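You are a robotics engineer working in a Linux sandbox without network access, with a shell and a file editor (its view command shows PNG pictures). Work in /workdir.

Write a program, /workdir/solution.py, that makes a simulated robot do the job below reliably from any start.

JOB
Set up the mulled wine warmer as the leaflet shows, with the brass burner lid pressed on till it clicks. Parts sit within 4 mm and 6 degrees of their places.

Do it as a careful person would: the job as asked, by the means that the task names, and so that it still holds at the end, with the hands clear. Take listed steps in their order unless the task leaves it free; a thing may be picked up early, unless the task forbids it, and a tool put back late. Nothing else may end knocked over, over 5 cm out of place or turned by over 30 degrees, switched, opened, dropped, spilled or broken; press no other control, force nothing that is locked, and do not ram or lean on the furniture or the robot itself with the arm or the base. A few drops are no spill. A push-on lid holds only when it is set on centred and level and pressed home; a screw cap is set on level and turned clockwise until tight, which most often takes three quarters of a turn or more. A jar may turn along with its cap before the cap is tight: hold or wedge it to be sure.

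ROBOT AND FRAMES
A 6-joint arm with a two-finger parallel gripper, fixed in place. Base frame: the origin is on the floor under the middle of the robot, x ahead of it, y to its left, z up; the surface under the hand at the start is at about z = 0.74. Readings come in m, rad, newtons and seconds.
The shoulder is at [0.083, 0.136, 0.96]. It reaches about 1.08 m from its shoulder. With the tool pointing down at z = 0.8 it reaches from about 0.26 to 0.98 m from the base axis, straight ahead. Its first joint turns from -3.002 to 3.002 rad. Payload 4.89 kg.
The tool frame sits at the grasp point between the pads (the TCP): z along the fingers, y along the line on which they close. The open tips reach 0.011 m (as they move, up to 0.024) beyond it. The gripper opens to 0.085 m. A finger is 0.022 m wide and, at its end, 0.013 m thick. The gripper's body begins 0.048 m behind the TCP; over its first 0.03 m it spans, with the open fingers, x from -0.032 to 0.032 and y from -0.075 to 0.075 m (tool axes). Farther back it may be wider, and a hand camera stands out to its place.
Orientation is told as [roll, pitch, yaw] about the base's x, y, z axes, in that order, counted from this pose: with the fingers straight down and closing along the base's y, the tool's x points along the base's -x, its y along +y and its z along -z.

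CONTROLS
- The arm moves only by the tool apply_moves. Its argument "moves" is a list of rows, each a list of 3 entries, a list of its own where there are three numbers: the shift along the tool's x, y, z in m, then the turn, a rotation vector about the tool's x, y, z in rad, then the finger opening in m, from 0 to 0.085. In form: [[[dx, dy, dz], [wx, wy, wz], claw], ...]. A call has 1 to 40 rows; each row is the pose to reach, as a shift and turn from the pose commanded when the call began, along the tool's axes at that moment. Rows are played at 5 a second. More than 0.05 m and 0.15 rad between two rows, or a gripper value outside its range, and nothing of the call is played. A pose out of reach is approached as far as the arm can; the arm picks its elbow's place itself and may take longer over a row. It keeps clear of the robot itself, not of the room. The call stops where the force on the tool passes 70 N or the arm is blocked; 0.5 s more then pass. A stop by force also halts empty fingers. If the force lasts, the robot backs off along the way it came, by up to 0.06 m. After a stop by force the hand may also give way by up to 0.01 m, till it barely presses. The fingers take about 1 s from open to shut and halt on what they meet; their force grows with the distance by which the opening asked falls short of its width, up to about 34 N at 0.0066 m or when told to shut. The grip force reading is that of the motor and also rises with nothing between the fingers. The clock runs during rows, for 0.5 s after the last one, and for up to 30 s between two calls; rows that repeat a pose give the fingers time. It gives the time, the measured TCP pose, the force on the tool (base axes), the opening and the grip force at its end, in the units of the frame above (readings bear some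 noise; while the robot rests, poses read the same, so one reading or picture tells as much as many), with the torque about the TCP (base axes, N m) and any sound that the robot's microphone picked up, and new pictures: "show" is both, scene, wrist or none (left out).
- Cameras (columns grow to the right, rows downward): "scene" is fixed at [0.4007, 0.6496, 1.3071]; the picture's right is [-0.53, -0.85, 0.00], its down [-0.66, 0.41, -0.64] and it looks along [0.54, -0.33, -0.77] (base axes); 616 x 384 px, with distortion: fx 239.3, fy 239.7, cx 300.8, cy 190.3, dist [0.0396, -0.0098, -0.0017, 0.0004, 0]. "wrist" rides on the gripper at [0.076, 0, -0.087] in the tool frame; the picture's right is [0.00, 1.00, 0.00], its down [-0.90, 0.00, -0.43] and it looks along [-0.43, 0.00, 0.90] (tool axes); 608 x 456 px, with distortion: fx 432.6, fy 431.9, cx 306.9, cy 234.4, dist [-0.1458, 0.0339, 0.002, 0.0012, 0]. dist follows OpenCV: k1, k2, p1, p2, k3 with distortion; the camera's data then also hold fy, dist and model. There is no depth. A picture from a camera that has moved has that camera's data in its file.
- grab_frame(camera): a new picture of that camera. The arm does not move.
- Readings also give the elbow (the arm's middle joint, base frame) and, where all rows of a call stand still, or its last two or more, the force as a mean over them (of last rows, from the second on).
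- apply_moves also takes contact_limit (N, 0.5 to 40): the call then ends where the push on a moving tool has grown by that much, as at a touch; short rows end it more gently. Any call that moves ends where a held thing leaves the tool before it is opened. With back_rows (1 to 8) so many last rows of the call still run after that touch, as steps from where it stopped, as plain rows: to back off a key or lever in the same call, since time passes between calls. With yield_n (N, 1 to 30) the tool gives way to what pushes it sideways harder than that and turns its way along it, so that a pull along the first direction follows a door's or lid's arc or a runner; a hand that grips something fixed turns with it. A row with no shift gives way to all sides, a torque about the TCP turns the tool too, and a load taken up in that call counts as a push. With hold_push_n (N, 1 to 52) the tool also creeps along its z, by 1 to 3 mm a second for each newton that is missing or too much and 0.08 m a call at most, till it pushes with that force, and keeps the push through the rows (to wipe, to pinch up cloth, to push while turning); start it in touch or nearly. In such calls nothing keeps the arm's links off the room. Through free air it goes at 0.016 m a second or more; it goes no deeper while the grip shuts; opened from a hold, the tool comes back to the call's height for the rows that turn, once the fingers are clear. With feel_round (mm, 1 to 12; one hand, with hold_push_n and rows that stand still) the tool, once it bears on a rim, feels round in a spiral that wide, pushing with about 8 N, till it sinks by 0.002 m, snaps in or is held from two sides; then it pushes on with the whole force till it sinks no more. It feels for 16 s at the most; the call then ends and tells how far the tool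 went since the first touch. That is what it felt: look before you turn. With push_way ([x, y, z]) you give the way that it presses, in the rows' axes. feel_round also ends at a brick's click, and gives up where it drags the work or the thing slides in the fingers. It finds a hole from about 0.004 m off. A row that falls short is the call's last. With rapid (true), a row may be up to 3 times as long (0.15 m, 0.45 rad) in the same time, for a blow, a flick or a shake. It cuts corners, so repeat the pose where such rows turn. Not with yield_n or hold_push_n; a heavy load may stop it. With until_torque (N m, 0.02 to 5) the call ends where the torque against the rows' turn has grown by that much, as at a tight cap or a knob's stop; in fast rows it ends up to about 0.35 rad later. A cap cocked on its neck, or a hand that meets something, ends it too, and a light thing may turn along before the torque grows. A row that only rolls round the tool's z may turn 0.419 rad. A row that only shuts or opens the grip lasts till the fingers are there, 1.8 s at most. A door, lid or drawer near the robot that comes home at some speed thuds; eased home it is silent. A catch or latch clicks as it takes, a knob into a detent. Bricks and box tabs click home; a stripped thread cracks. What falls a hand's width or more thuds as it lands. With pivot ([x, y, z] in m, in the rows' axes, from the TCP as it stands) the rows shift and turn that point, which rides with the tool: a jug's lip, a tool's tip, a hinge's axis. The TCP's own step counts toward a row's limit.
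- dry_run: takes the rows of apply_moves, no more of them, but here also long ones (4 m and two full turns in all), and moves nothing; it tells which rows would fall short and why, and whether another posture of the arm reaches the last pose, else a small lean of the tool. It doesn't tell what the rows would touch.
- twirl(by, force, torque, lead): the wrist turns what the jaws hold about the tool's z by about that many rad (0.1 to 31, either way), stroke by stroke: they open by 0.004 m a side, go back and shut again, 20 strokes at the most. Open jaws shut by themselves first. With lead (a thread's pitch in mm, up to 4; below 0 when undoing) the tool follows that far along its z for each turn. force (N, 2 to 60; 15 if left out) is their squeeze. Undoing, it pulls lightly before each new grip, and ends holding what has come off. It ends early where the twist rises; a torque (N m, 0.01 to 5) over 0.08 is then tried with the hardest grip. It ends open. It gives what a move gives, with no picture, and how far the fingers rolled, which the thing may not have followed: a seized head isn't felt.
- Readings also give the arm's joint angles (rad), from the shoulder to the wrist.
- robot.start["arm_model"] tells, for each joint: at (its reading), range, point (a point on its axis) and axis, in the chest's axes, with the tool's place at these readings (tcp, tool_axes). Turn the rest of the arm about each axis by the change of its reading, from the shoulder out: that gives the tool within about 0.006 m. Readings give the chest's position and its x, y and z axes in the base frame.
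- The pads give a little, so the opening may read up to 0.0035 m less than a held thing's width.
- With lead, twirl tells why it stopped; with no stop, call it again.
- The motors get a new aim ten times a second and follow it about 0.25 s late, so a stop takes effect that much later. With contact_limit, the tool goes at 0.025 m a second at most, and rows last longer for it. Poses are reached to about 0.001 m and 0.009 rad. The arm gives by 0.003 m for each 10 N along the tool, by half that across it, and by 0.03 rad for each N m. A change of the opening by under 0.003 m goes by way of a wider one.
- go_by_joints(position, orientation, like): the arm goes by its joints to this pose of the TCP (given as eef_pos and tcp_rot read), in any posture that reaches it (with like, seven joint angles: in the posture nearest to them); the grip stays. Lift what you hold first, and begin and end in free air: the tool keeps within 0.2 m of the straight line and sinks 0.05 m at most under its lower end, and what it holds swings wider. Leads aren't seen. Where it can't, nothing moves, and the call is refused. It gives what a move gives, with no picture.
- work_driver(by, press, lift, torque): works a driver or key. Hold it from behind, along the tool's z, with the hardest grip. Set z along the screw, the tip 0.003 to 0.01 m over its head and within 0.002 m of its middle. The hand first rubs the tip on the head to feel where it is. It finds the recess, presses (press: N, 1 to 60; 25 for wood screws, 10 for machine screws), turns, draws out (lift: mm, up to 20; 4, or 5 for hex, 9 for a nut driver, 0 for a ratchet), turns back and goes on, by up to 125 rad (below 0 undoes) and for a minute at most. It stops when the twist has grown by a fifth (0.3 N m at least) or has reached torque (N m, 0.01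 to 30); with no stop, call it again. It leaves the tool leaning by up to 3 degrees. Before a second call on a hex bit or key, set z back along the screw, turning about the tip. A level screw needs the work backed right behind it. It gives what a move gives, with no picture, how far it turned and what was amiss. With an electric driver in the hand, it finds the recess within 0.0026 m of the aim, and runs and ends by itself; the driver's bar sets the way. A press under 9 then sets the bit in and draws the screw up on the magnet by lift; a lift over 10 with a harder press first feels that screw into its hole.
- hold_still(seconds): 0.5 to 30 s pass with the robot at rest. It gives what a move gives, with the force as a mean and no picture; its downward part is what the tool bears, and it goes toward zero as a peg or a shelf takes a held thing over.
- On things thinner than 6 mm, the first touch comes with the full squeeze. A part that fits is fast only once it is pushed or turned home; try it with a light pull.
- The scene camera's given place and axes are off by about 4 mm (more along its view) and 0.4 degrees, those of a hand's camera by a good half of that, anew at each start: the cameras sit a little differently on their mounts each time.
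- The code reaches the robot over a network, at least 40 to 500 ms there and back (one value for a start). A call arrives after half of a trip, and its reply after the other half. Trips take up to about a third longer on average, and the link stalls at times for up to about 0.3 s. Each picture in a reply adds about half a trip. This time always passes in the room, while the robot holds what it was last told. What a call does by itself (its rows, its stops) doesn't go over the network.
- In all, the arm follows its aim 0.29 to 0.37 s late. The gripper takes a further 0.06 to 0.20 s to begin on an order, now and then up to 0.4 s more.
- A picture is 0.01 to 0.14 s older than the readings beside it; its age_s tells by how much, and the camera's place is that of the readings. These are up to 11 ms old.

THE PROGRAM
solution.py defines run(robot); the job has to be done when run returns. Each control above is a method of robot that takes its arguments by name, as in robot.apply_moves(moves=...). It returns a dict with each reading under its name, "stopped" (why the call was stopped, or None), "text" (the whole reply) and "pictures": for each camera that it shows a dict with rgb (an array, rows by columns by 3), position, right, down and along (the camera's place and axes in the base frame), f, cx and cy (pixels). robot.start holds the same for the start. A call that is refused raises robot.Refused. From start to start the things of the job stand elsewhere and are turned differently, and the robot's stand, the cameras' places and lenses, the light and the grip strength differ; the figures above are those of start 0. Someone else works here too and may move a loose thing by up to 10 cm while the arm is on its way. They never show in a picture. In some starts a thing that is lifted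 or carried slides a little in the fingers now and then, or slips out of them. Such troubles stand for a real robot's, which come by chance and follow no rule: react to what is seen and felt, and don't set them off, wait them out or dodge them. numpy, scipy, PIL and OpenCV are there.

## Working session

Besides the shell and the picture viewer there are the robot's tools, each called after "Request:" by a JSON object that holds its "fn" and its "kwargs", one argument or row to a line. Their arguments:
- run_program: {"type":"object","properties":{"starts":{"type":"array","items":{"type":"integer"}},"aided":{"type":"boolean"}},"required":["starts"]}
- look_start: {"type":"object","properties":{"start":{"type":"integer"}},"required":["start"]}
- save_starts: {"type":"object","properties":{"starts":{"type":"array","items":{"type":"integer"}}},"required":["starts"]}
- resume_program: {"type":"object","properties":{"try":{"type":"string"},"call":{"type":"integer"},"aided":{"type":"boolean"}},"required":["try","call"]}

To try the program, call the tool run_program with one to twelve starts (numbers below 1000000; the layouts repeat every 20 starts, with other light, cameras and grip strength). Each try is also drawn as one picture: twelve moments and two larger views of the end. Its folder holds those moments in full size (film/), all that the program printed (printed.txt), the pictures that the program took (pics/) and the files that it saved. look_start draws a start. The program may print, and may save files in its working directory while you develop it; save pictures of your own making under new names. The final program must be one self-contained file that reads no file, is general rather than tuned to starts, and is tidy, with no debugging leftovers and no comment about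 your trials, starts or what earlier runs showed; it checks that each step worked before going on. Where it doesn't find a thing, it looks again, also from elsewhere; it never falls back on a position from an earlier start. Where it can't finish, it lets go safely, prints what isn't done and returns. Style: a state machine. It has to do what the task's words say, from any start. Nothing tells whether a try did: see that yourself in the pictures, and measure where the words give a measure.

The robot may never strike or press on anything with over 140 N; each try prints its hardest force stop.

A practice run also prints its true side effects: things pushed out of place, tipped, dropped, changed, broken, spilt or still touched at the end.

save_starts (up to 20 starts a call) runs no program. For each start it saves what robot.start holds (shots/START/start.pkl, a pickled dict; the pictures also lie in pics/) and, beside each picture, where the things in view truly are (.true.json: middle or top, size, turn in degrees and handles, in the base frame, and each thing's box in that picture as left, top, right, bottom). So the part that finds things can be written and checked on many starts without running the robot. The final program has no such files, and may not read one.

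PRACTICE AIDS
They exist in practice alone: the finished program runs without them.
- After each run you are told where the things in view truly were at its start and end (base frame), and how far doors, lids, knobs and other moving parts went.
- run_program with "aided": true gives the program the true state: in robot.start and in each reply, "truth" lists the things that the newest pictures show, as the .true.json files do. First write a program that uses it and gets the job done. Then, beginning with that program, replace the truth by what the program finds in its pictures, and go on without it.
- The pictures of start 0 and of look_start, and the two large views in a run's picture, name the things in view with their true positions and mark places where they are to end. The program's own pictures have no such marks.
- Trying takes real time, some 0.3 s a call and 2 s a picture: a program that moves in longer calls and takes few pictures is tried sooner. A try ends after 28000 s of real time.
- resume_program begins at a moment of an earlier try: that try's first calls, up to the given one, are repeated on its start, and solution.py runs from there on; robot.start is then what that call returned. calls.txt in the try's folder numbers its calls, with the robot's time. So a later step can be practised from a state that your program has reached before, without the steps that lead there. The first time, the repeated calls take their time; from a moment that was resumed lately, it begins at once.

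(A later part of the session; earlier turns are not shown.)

View /tmp/a.png

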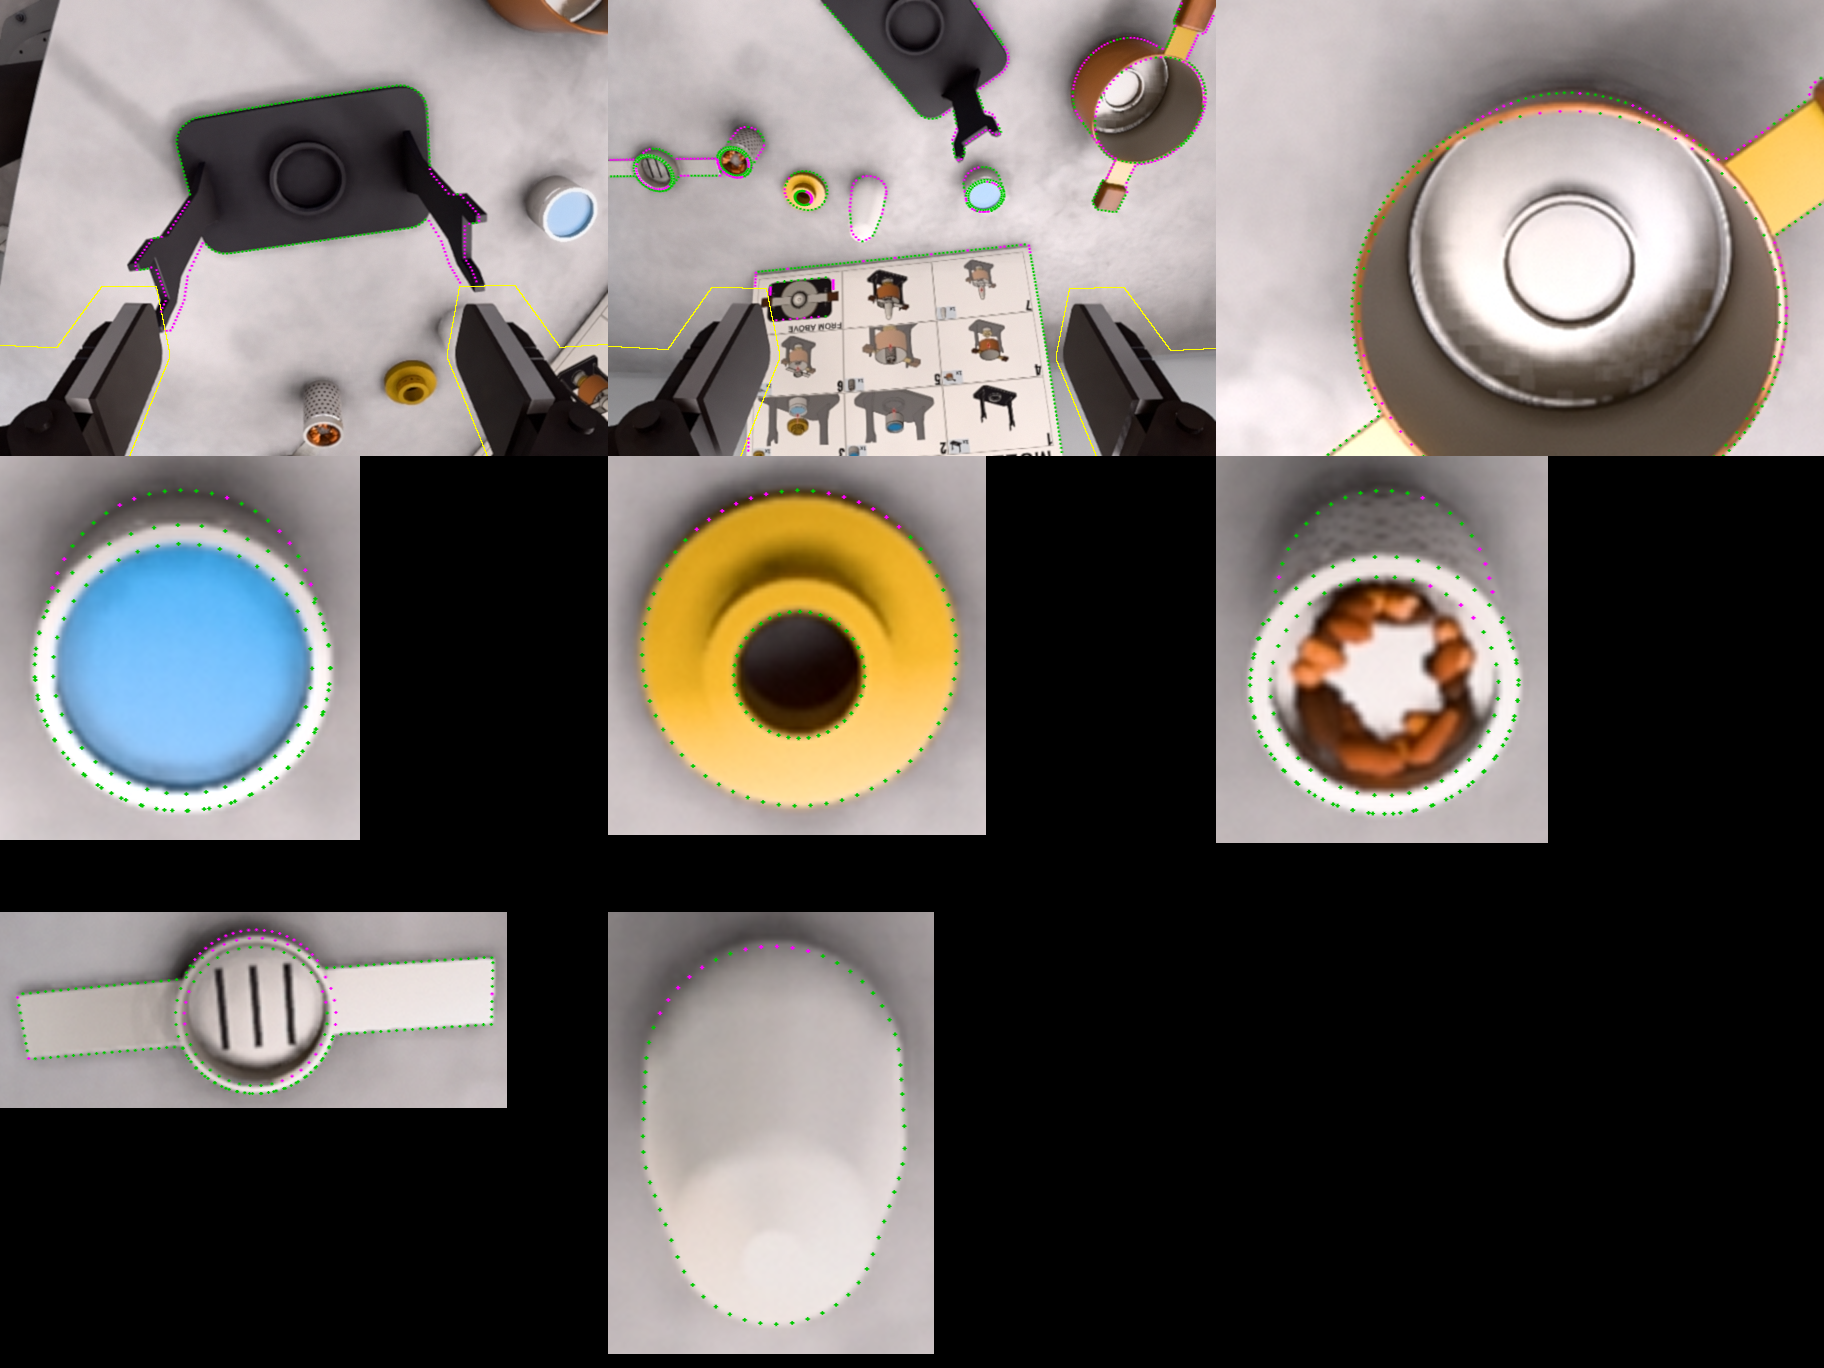

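```bash
cd /workdir && ls && wc -l src/* dev/* && cat src/a_base.py src/b_arm.py
```

```text
dev
devlib.py
ex1.py
ex2.py
ex3.py
ex4.py
ex5.py
ex6.py
flip.py
mont.py
pics
runs
shots
solution.py
src
start0
   91 src/a_base.py
   77 src/b_arm.py
  132 src/c_shapes.py
  319 src/d_vision.py
   33 dev/ds.py
   38 dev/m1.py
   12 dev/m2.py
    8 dev/m3.py
   15 dev/m4.py
   11 dev/m5.py
   78 dev/meas.py
   44 dev/p1.pkl
    6 dev/snapper.py
   16 dev/t1.py
  880 total
"""Sets up the mulled wine warmer in the order that its leaflet gives.

The fuel cup goes into the stand's ring, the burner lid is pressed onto the cup,
the kettle hangs in the forks, the spice basket goes into the kettle, the cradle
lies across the kettle and the sugar loaf stands in the cradle.

Things are found by fitting models of their shapes to the pictures. A state
machine (class Job) takes each part through look, grasp, carry, seat and check.
Lengths are in metres, angles in radians, poses are 4 x 4 matrices.
"""
from dataclasses import dataclass, field

import cv2
import numpy as np
from scipy.ndimage import map_coordinates, maximum_filter
from scipy.spatial.transform import Rotation

TABLE = 0.74
OPEN = 0.085
UP = np.array([0.0, 0.0, 1.0])
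FINGERS_DOWN = np.diag([-1.0, 1.0, -1.0])


# ---------------------------------------------------------------- poses

def rigid(position=(0, 0, 0), rotation=None):
    pose = np.eye(4)
    pose[:3, 3] = position
    if rotation is not None:
        pose[:3, :3] = rotation
    return pose


def turn(vector):
    return cv2.Rodrigues(np.array(vector, float))[0]


def rotvec(rotation):
    return Rotation.from_matrix(rotation).as_rotvec()


def level(position, yaw=0.0):
    return rigid(position, turn(yaw * UP))


def hand_at(position, yaw, lean=0.0):
    """The tool pointing down, its camera looking toward yaw; lean lifts the view."""
    return rigid(position, turn(yaw * UP) @ turn([0, -lean, 0]) @ FINGERS_DOWN)


def shifted(pose, by):
    return rigid(by) @ pose


def inverse(pose):
    return rigid(-pose[:3, :3].T @ pose[:3, 3], pose[:3, :3].T)


def apply(pose, points):
    return points @ pose[:3, :3].T + pose[:3, 3]


def place(pose):
    return pose[:3, 3].copy()


def yaw_of(pose):
    return np.arctan2(-pose[0, 1], pose[1, 1])


def tilt_of(pose):
    return np.arccos(np.clip(pose[2, 2], -1, 1))


def wrap(angle, period=2 * np.pi):
    return (angle + period / 2) % period - period / 2


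def bearing(point):
    return np.arctan2(point[1], point[0])


def heading(yaw):
    return np.array([np.cos(yaw), np.sin(yaw), 0.0])


def apart(a, b):
    """Distance between two points, seen from above."""
    return np.hypot(a[0] - b[0], a[1] - b[1])


# ---------------------------------------------------------------- the arm

def arm_bearing(point):
    """Direction of the arm's plane with the tool at a point: the wrist is offset from it."""
    return bearing(point) - np.arcsin(0.134 / max(np.hypot(point[0], point[1]), 0.2))


def wrist_roll(pose):
    return wrap(yaw_of(pose) - arm_bearing(place(pose)))


def path(start, goal, step=0.04, swing=0.13):
    """Poses along a straight line; the wrist rolls the way that stays inside its range."""
    yaws = [arm_bearing(place(pose)) + wrist_roll(pose) for pose in (start, goal)]
    leans = [turn(-yaw * UP) @ pose[:3, :3] for yaw, pose in zip(yaws, (start, goal))]
    lean = rotvec(leans[1] @ leans[0].T)
    shift, spin = place(goal) - place(start), yaws[1] - yaws[0]
    count = max(1, int(np.ceil(max(np.linalg.norm(shift) / step,
                                   np.hypot(spin, np.linalg.norm(lean)) / swing))))
    return [rigid(place(start) + t * shift, turn((yaws[0] + t * spin) * UP) @ turn(t * lean) @ leans[0])
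            for t in np.arange(1, count + 1) / count]


class Arm:
    """Moves the tool to poses in the base frame and keeps track of the commanded pose."""

    ROWS = 20

    def __init__(self, robot):
        self.robot = robot
        self.reading = robot.start
        self.aim = self.pose
        self.claw = OPEN
        self.heard = ""

    @property
    def pose(self):
        rotation = Rotation.from_euler("xyz", self.reading["tcp_rot"]).as_matrix()
        return rigid(self.reading["eef_pos"], rotation @ FINGERS_DOWN)

    @property
    def opening(self):
        return self.reading["opening"]

    def rows(self, poses):
        steps = [inverse(self.aim) @ pose for pose in poses]
        return [[place(s).tolist(), rotvec(s[:3, :3]).tolist(), float(self.claw)] for s in steps]

    def play(self, poses, **options):
        """Plays the poses; tells whether all of them ran without a stop."""
        for first in range(0, len(poses), self.ROWS):
            chunk = poses[first:first + self.ROWS]
            self.reading = self.robot.apply_moves(moves=self.rows(chunk), **options)
            self.heard += str(self.reading.get("heard", ""))
            self.aim = chunk[-1]
            if self.reading["stopped"] or np.linalg.norm(place(self.aim) - place(self.pose)) > 0.004:
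                self.aim = self.pose
            if self.reading["stopped"]:
                return False
        return True

    def move(self, *goals, claw=None, step=0.04, rest=1, **options):
        if claw is not None:
            self.claw = claw
        poses = [self.aim]
        for goal in goals:
            poses += path(poses[-1], goal, step)
        return self.play(poses[1:] + [poses[-1]] * rest, **options)

    def grip(self, claw):
        self.claw = claw
        return self.play([self.aim] * 2)

    def reaches(self, *goals):
        return "would fall short" not in self.robot.dry_run(moves=self.rows(goals))["text"]
```

```bash
cd /workdir && cat src/c_shapes.py src/d_vision.py
```

```text
# ---------------------------------------------------------------- shapes
# A shape's frame is at the middle of its underside, z up, x along its length.

def circle(radius, z, count=40):
    angles = np.arange(count) * 2 * np.pi / count
    return np.column_stack([radius * np.cos(angles), radius * np.sin(angles), np.full(count, z)])


def lathe(*profile):
    """A convex round body from (radius, z) pairs."""
    return np.vstack([circle(radius, z, 48) for radius, z in profile])


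def box(xs, ys, zs):
    return np.array([[x, y, z] for x in xs for y in ys for z in zs], float)


def both_ends(points):
    return [points, points * [-1, -1, 1]]


def rim(radius, z, count=40):
    """An edge is an array of points, each followed by its tangent."""
    points = circle(radius, z, count)
    return np.hstack([points, np.cross(UP, points) / radius])


def ridge(start, end, count=8):
    start, end = np.array(start, float), np.array(end, float)
    points = start + np.outer((np.arange(count) + 0.5) / count, end - start)
    return np.hstack([points, np.tile((end - start) / np.linalg.norm(end - start), (count, 1))])


@dataclass(eq=False)
class Shape:
    pieces: list                                    # convex bodies, as their corners
    edges: list = field(default_factory=list)       # edges that show inside the outline
    paint: list = field(default_factory=list)       # (colour, points that have it)
    period: float = 0.0                             # turn after which it looks the same; 0: round
    core: "Shape" = None                            # what looks the same at any turn
    core_offset: float = 0.006                      # how far the core may be found from the middle
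    contrast: int = 0                               # -1: darker than what is around it

    @property
    def corners(self):
        return np.vstack(self.pieces)


def make_stand():
    plate = np.vstack([circle(0.02, z, 24) + [x, y, 0] for z in (0.0, 0.01)
                       for x in (-0.08, 0.08) for y in (-0.04, 0.04)])
    pieces = [plate]
    for outline in ([(0.025, 0.01), (0.0135, 0.048)], [(0.0135, 0.048), (0.0135, 0.125)],
                    [(0.0135, 0.125), (0.0207, 0.142), (0.0207, 0.15)]):
        pieces += both_ends(np.vstack([box((0.076, 0.082), (-y, y), [z]) for y, z in outline]))
    prong = [(0.0133, 0.15), (0.0207, 0.15), (0.0207, 0.17), (0.017, 0.17), (0.0133, 0.16)]
    for side in (-1, 1):
        pieces += both_ends(np.vstack([box((0.076, 0.082), [side * y], [z]) for y, z in prong]))
    dark = ("dark", np.vstack([circle(0.05, 0.01, 12), circle(0.036, 0.01, 8)]))
    core = Shape([], paint=[dark, ("light", circle(0.125, 0.0, 16))])
    return Shape(pieces, paint=[dark], period=np.pi, core=core, core_offset=0.04, contrast=-1)


def make_kettle():
    body = lathe((0.054, 0.0), (0.058, 0.005), (0.06, 0.081))
    arm = box((0.059, 0.088), (-0.012, 0.012), (0.078, 0.081))
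    block = np.vstack([box((0.087, 0.12), (-0.012, 0.012), (0.075, 0.087)),
                       box((0.089, 0.118), (-0.014, 0.014), (0.075, 0.087)),
                       box((0.089, 0.118), (-0.012, 0.012), (0.073, 0.089))])
    lip = rim(0.058, 0.081, 72)
    copper = ("copper", circle(0.059, 0.081, 24))
    paint = [("brass", np.vstack(both_ends(box((0.066, 0.074), (-0.005, 0.005), [0.081])))),
             ("copper", np.vstack(both_ends(box((0.097, 0.11), (-0.005, 0.005), [0.089]))))]
    return Shape([body, *both_ends(arm), *both_ends(block)], [lip], paint, np.pi,
                 Shape([body], [lip[::3]], [copper]), 0.009)


def make_cradle():
    ring = lathe((0.0275, 0.0), (0.0275, 0.017))
    strip = box((-0.085, 0.085), (-0.012, 0.012), (0.0, 0.003))
    rims = [rim(0.0275, 0.017), rim(0.0245, 0.017)]
    steel = ("plain", circle(0.014, 0.003, 8))
    return Shape([ring, strip], rims, [steel], np.pi, Shape([ring], rims, [steel]))


def on_leaflet(points):
    """Points given across and up the leaflet's face, which leans back."""
    across, up = np.array(points, float).T
    return np.column_stack([across - 0.134, up * 0.5, up * 0.866])


def make_leaflet():
    """Its frame is on its lower edge, under the dark picture "from above"."""
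    board = on_leaflet([(x, y) for x in (-0.21, 0.21) for y in (0.0, 0.305)])
    foot = box((-0.344, 0.076), (0.0, 0.193), [0.0])
    frame = [ridge(*on_leaflet(ends)) for ends in (
        [(0.09, 0.02), (0.178, 0.02)], [(0.09, 0.079), (0.178, 0.079)],
        [(0.084, 0.024), (0.084, 0.04)], [(0.184, 0.024), (0.184, 0.04)])]
    ink = on_leaflet([(x, y) for x in (0.092, 0.176) for y in (0.028, 0.036, 0.064, 0.072)]
                     + [(-0.016, 0.028), (0.016, 0.025), (-0.154, 0.209), (-0.122, 0.2)])
    paper = on_leaflet([(x, y) for x in (-0.18, -0.09, -0.05, 0.05) for y in (0.025, 0.05, 0.07)])
    pot = on_leaflet([(-0.006, 0.047), (0.006, 0.047), (-0.137, 0.137)])
    core = Shape([], paint=[("dark", circle(0.042, 0.043, 16)), ("light", circle(0.075, 0.043, 12))])
    return Shape([np.vstack([board, foot])], frame, [("dark", ink), ("light", paper), ("copper", pot)],
                 2 * np.pi, core, 0.04)


SHAPES = {
    "stand": make_stand(),
    "leaflet": make_leaflet(),
    "kettle": make_kettle(),
    "cup": Shape([lathe((0.022, 0.0), (0.024, 0.002), (0.024, 0.034))],
                 [rim(0.024, 0.034), rim(0.021, 0.034)], [("blue", circle(0.012, 0.032, 8))]),
    "lid": Shape([lathe((0.0275, 0.0), (0.0275, 0.01)), lathe((0.016, 0.01), (0.016, 0.022))],
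                 [rim(0.011, 0.022)], [("brass", circle(0.022, 0.01, 12))]),
    "basket": Shape([lathe((0.017, 0.0), (0.019, 0.002), (0.019, 0.05)), lathe((0.02, 0.05), (0.02, 0.058))],
                    [rim(0.02, 0.058), rim(0.017, 0.058)], [("copper", circle(0.011, 0.055, 10))]),
    "cradle": make_cradle(),
    "loaf": Shape([lathe((0.023, 0.0), (0.0205, 0.045), (0.0137, 0.086), (0.004, 0.102))],
                  paint=[("smooth", np.outer((0.01, 0.03, 0.05, 0.07, 0.085), UP))]),
}


def finger_pieces(opening):
    """The two fingers with their links, in the tool's frame."""
    half = opening / 2
    tip = 0.024 - 0.013 * (opening / OPEN) ** 2.3
    pad = box((-0.0115, 0.0115), (half, half + 0.014), (tip - 0.04, tip))
    link = box((-0.02, 0.02), (half, half + 0.036), (tip - 0.06, tip - 0.036))
    return both_ends(pad) + both_ends(link)


# ---------------------------------------------------------------- pictures

def ramp(value, low, high):
    return np.clip((value - low) / (high - low), 0, 1).astype(np.float32)


def nudge(six):
    return rigid(six[:3], turn(six[3:6]))


class View:
    """A picture with its camera. mount is how far the camera sits from its stated place."""

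    DIRECTIONS = 12

    def __init__(self, picture, mount=None, hand=None, opening=OPEN):
        axes = np.column_stack([picture["right"], picture["down"], picture["along"]])
        self.stated = rigid(picture["position"], Rotation.from_matrix(axes).as_matrix())
        self.mount = np.zeros(6) if mount is None else mount
        self.hand = hand
        self.focal = np.array([picture["f"], picture.get("fy", picture["f"])])
        self.centre = np.array([picture["cx"], picture["cy"]])
        self.dist = np.array(picture.get("dist", np.zeros(5)), float)
        self.rgb = np.asarray(picture["rgb"])[:, :, :3]
        self.size = np.array(self.rgb.shape[1::-1])
        self.blocked = np.zeros(self.rgb.shape[:2], np.uint8)
        if hand is not None:
            self.block([apply(hand, piece) for piece in finger_pieces(opening)])
        smooth = cv2.GaussianBlur(self.rgb.astype(np.float32), (0, 0), 0.8)
        self.slope = np.stack([cv2.Sobel(smooth, cv2.CV_32F, 1 - k, k, ksize=3) / 8 for k in (0, 1)], -1)
        steepness = np.sqrt((self.slope ** 2).sum((2, 3)))
        self.noise = max(0.5, np.median(steepness[(self.blocked == 0) & (self.rgb.min(2) < 250)]))
        self.maps = {}

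    @property
    def pose(self):
        return self.stated @ nudge(self.mount)

    def flat(self, points, pose=None):
        """Undistorted picture coordinates of points, and their depth."""
        local = apply(inverse(self.pose if pose is None else pose), points)
        return local[..., :2] / np.maximum(local[..., 2:], 0.005), local[..., 2]

    def project(self, points, pose=None):
        flat, _ = self.flat(points, pose)
        x, y = flat[..., 0], flat[..., 1]
        k1, k2, p1, p2, k3 = self.dist
        r = np.minimum(x * x + y * y, 3.0)
        gain = 1 + r * (k1 + r * (k2 + r * k3))
        return self.centre + self.focal * np.stack([x * gain + 2 * p1 * x * y + p2 * (r + 2 * x * x),
                                                    y * gain + 2 * p2 * x * y + p1 * (r + 2 * y * y)], -1)

    def on_plane(self, pixels, z):
        """Where the pixels' rays meet a level plane; far off where they don't."""
        matrix = np.array([[self.focal[0], 0, self.centre[0]], [0, self.focal[1], self.centre[1]], [0, 0, 1]])
        flat = cv2.undistortPoints(pixels.reshape(-1, 1, 2).astype(float), matrix, self.dist)[:, 0]
        rays = np.column_stack([flat, np.ones(len(flat))]) @ self.pose[:3, :3].T
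        return place(self.pose) + rays * (z - self.pose[2, 3]) / np.minimum(rays[:, 2:], -0.01)

    def mask(self, pieces):
        mask = np.zeros_like(self.blocked)
        for piece in pieces:
            if self.flat(piece)[1].max() > 0.02:
                pixels = np.clip(self.project(piece), -3000, 3000).round().astype(np.int32)
                cv2.fillConvexPoly(mask, cv2.convexHull(pixels), 1)
        return mask

    def block(self, pieces):
        """Marks what these bodies hide."""
        self.blocked |= cv2.dilate(self.mask(pieces), np.ones((7, 7), np.uint8))

    def index(self, pixels):
        """Rows and columns of pixels, and which of them can be seen."""
        whole = np.clip(pixels, 0, self.size - 1).round().astype(int)
        inside = ((pixels > 2) & (pixels < self.size - 3)).all(-1)
        return whole[..., 1], whole[..., 0], inside & (self.blocked[whole[..., 1], whole[..., 0]] == 0)

    def colour(self, name):
        """For each pixel, from 0 to 1, how much it has this colour."""
        if name not in self.maps:
            rgb = cv2.GaussianBlur(self.rgb.astype(np.float32), (0, 0), 0.7)
            grey = rgb.mean(2)
            white = np.median(rgb[grey >= np.percentile(grey, 55)], axis=0)
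            hue, saturation, value = cv2.split(cv2.cvtColor(rgb / white, cv2.COLOR_RGB2HSV))
            tinted = ramp(saturation, 0.22, 0.4) * ramp(value, 0.08, 0.16)
            light = ramp(value, 0.42, 0.58)
            edges = cv2.GaussianBlur(np.sqrt((self.slope ** 2).sum((2, 3))), (0, 0), 1.5)
            self.maps.update(
                dark=(1 - light) * (1 - tinted * ramp(saturation, 0.4, 0.6)),
                light=light * (1 - tinted),
                plain=1 - ramp(saturation, 0.35, 0.55),
                smooth=ramp(value, 0.5, 0.7) * (1 - tinted) * (1 - ramp(edges - self.noise, 6, 14)),
                blue=ramp(saturation, 0.1, 0.25) * ramp(abs(hue - 205), 35, 20) * ramp(value, 0.2, 0.35),
                brass=tinted * ramp(abs(hue - 46), 16, 10),
                copper=tinted * ramp(abs(wrap(hue - 20, 360)), 22, 15))
        return self.maps[name]

    def edge_maps(self, slack):
        """For each direction and pixel, from 0 to 1: is an edge that faces this way near?"""
        if slack not in self.maps:
            gx, gy = self.slope[..., 0], self.slope[..., 1]
            xx, yy, xy = (gx * gx).sum(2), (gy * gy).sum(2), (gx * gy).sum(2)
            steep, facing = np.sqrt(xx + yy), 0.5 * np.arctan2(2 * xy, xx - yy)
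            steep = np.maximum(steep - 0.7 * cv2.GaussianBlur(steep, (0, 0), 3) - self.noise, 0)
            strength = steep / (steep + 1.5 * self.noise + 0.5)
            disc = cv2.getStructuringElement(cv2.MORPH_ELLIPSE, (2 * slack + 1,) * 2)
            maps = np.stack([
                cv2.dilate(strength * np.maximum(np.cos(2 * (facing - k * np.pi / self.DIRECTIONS)), 0) ** 2, disc)
                for k in range(self.DIRECTIONS)])
            self.maps[slack] = maps - 0.5 * np.roll(maps, self.DIRECTIONS // 2, axis=0)
        return self.maps[slack]

    def nearest_edges(self, pixels, normals, reach, contrast):
        """How far along each normal the likeliest edge lies, and whether there is one."""
        steps = np.arange(-reach - 0.5, reach + 0.75, 0.5)
        along = (pixels[:, None] + normals[:, None] * steps[:, None]).astype(np.float32)
        slope = np.stack([cv2.remap(np.ascontiguousarray(self.slope[..., k]), along[..., 0], along[..., 1],
                                    cv2.INTER_CUBIC, borderMode=cv2.BORDER_REPLICATE) for k in (0, 1)], -1)
        across = np.einsum("nsck,nk->nsc", slope, normals)
        steep = np.linalg.norm(across, axis=2)
        askew = np.linalg.norm(np.einsum("nsck,nk->nsc", slope, normals[:, ::-1] * [1, -1]), axis=2)
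        middle = steep[:, 1:-1]
        peak = (middle >= steep[:, 2:]) & (middle > steep[:, :-2]) & (middle > 2.2 * self.noise)
        peak &= (askew[:, 1:-1] < 0.6 * middle) & (contrast[:, None] * across.sum(2)[:, 1:-1] <= 0)
        merit = peak * np.sqrt(middle) * np.exp(-0.5 * (steps[1:-1] / (0.6 * reach)) ** 2)
        best, each = merit.argmax(1) + 1, np.arange(len(pixels))
        before, at, after = (steep[each, best + k] for k in (-1, 0, 1))
        offset = steps[best] + 0.25 * (before - after) / np.minimum(before - 2 * at + after, -1e-6)
        return offset, merit.max(1) > 0


def trace(view, shape, pose, spacing=4.0):
    """The shape's outline and inner edges as this view has them.

    Gives points in the shape's frame, their pixels, their normals in the picture
    (outward on the outline) and the contrast to be expected at each.
    """
    hulls = []
    for piece in shape.pieces:
        flat = view.flat(apply(pose, piece))[0] * view.focal
        order = cv2.convexHull(flat.astype(np.float32), returnPoints=False)[:, 0]
        if len(order) > 2:
            hulls.append((piece[order], flat[order]))
    runs = []
    for corners, flat in hulls:
        sides = np.roll(corners, -1, 0) - corners
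        lengths = np.linalg.norm(np.roll(flat, -1, 0) - flat, axis=1)
        ends = np.cumsum(lengths)
        marks = np.arange(spacing / 2, ends[-1], max(spacing, ends[-1] / 400))
        side = np.searchsorted(ends, marks)
        points = corners[side] + sides[side] * (1 - (ends[side] - marks) / lengths[side])[:, None]
        seen = view.flat(apply(pose, points))[0] * view.focal
        free = np.ones(len(points), bool)
        for _, other in hulls:
            if other is not flat:
                way = np.roll(other, -1, 0) - other
                way /= np.linalg.norm(way, axis=1, keepdims=True) + 1e-9
                to = seen[:, None] - other
                free &= (way[:, 0] * to[..., 1] - way[:, 1] * to[..., 0]).min(1) < -0.7
        tangents = sides[side] / np.linalg.norm(sides[side], axis=1, keepdims=True)
        runs.append(np.column_stack([points, tangents, np.full(len(points), shape.contrast)])[free])
    runs += [np.column_stack([edge, np.zeros(len(edge))]) for edge in shape.edges]
    runs = np.vstack(runs + [np.zeros((0, 7))])
    pixels = view.project(apply(pose, runs[:, :3]))
    way = view.project(apply(pose, runs[:, :3] + 1e-4 * runs[:, 3:6])) - pixels
    normals = way[:, ::-1] * [1, -1] / (np.linalg.norm(way, axis=1, keepdims=True) + 1e-12)
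    return runs[:, :3], pixels, normals, runs[:, 6]


def seen_mean(values, seen):
    """Mean over the last axis of what can be seen; less where under 70 % can."""
    return (values * seen).sum(-1) / np.maximum(seen.sum(-1), 0.7 * seen.shape[-1])


def paint_scores(view, shape, pose, shifts):
    scores = []
    for name, points in shape.paint:
        rows, columns, seen = view.index(view.project(apply(pose, points) + shifts[:, None]))
        scores.append(seen_mean(view.colour(name)[rows, columns], seen))
    return np.mean(scores, axis=0)


def scan(view, shape, pose, shifts, slack, most=70):
    """How well edges and colours agree with the shape at each shift from a pose."""
    paint = paint_scores(view, shape, pose, shifts)
    points, _, normals, _ = trace(view, shape, pose)
    if not len(points):
        return paint
    keep = np.linspace(0, len(points) - 1, min(most, len(points))).astype(int)
    facing = np.round(np.arctan2(normals[keep, 1], normals[keep, 0]) / np.pi * View.DIRECTIONS).astype(int)
    likely = paint > 0.25
    rows, columns, seen = view.index(view.project(apply(pose, points[keep]) + shifts[likely, None]))
    scores = np.zeros(len(shifts))
    scores[likely] = seen_mean(view.edge_maps(slack)[facing % View.DIRECTIONS, rows, columns], seen)
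    return scores * (0.3 + 0.7 * paint)


def grid(reach, step):
    ticks = np.arange(-round(reach / step), round(reach / step) + 1) * step
    return box(ticks, ticks, [0.0])


def pixel_size(view, point):
    return np.linalg.norm(point - place(view.pose)) / view.focal[0]


def search_near(view, shape, pose, reach, swing=np.pi):
    """The best pose within a reach and a turn about the vertical from a given one."""
    pixel = pixel_size(view, place(pose))
    step = max(2.5 * pixel, reach / 9)
    slack = int(np.clip(round(0.6 * step / pixel), 1, 6))
    shifts, yaws = grid(reach, step), [0.0]
    if shape.period:
        swing = min(swing, shape.period / 2)
        yaw_step = np.clip(1.6 * step / np.abs(shape.corners[:, 0]).max(), 0.03, 0.15)
        yaws = np.arange(-swing, swing + 1e-6, yaw_step)
    best = (-1.0, pose)
    for yaw in yaws:
        turned = rigid(place(pose), turn(yaw * UP) @ pose[:3, :3])
        scores = scan(view, shape, turned, shifts, slack)
        if scores.max() > best[0]:
            best = (scores.max(), shifted(turned, shifts[scores.argmax()]))
    return best[1]


def candidates(view, shape, z, allowed, count):
    """The likeliest places in the whole picture for a shape that stands at height z."""
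    core, stride, tile = shape.core or shape, 3, 24
    columns, rows = np.meshgrid(*[np.arange(0, size, stride) for size in view.size])
    places = view.on_plane(np.stack([columns, rows], -1), z).reshape(*rows.shape, 3)
    usable = allowed(places) & (np.linalg.norm(places - place(view.pose), axis=2) < 1.6)
    scores = np.zeros(rows.shape)
    for top in range(0, rows.shape[0], tile):
        for left in range(0, rows.shape[1], tile):
            part = np.s_[top:top + tile, left:left + tile]
            spots = places[part][usable[part]]
            if len(spots):
                middle = spots.mean(0)
                scores[part][usable[part]] = scan(view, core, level(middle), spots - middle, 2, 50)
    found = []
    peaks = (scores == maximum_filter(scores, 5)) & (scores > 0.1)
    for spot in places[peaks][np.argsort(-scores[peaks], kind="stable")]:
        if all(apart(spot, other) > max(0.02, shape.core_offset) for other in found):
            found.append(spot)
            if len(found) == count:
                break
    return found


ON_TABLE = (0.02, 0.02, 1e-5, 1e-5, 1e-5, 0.3)
MOUNT_SPREAD = np.array([0.002] * 3 + [0.004] * 3)


def moved(pose, six):
    """A pose shifted along, and turned about, the base's axes."""
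    return rigid(place(pose) + six[:3], turn(six[3:6]) @ pose[:3, :3])


def fit(items, spread=ON_TABLE, reaches=(5, 3, 2, 2), mount=None):
    """Refines the poses of (shape, pose, views) items on the edges in their views.

    spread is how far each pose may be off (shift, turn). With mount, the place of
    the camera that took the views is refined too.
    """
    spreads = np.concatenate([spread] * len(items) + [MOUNT_SPREAD] * (mount is not None))
    values = np.zeros(len(spreads))
    if mount is not None:
        values[-6:] = mount

    def misses(values, matches):
        result = []
        for number, view, points, targets, normals in matches:
            camera = view.pose if mount is None else view.stated @ nudge(values[-6:])
            pose = moved(items[number][1], values[6 * number:])
            result.append(((view.project(apply(pose, points), camera) - targets) * normals).sum(1))
        return np.concatenate(result)

    for reach in reaches:
        matches = []
        for number, (shape, pose, views) in enumerate(items):
            for view in views:
                points, pixels, normals, contrast = trace(view, shape, moved(pose, values[6 * number:]))
                seen = np.flatnonzero(view.index(pixels)[2])
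                if len(seen):
                    offset, found = view.nearest_edges(pixels[seen], normals[seen], reach, contrast[seen])
                    seen, offset = seen[found], offset[found, None]
                    matches.append((number, view, points[seen], pixels[seen] + offset * normals[seen], normals[seen]))
        if not matches:
            break
        miss = misses(values, matches)
        slopes = np.column_stack([(misses(values + 1e-5 * unit, matches) - miss) / 1e-5 * size
                                  for unit, size in zip(np.eye(len(values)), spreads)])
        change = np.zeros(len(values))
        for width in reach * np.array([1.0, 0.5, 0.3, 0.25, 0.25]):
            weights = 0.5 / (1 + ((miss + slopes @ change) / width) ** 2)
            change = -np.linalg.solve(slopes.T @ (slopes * weights[:, None]) + np.eye(len(values)),
                                      slopes.T @ (weights * miss) + values / spreads)
        values += change * spreads
        if mount is not None:
            mount[:] = values[-6:]
    return [moved(pose, values[6 * number:]) for number, (_, pose, _) in enumerate(items)]


def agreement(view, shape, pose):
    """The share of the shape's edges that the view bears out, less for wrong colours,
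    and the share of them that is in sight."""
    _, pixels, normals, contrast = trace(view, shape, pose)
    seen = view.index(pixels)[2]
    if seen.sum() < 12:
        return 0.0, 0.0
    offset, found = view.nearest_edges(pixels[seen], normals[seen], 2, contrast[seen])
    edges = (found * ramp(abs(offset), 1.6, 0.7)).mean()
    colours = []
    for name, points in shape.paint:
        rows, columns, shown = view.index(view.project(apply(pose, points)))
        colours += list(view.colour(name)[rows, columns][shown])
    return edges * (ramp(np.mean(colours), 0.0, 0.6) if colours else 0.7), seen.mean()
```

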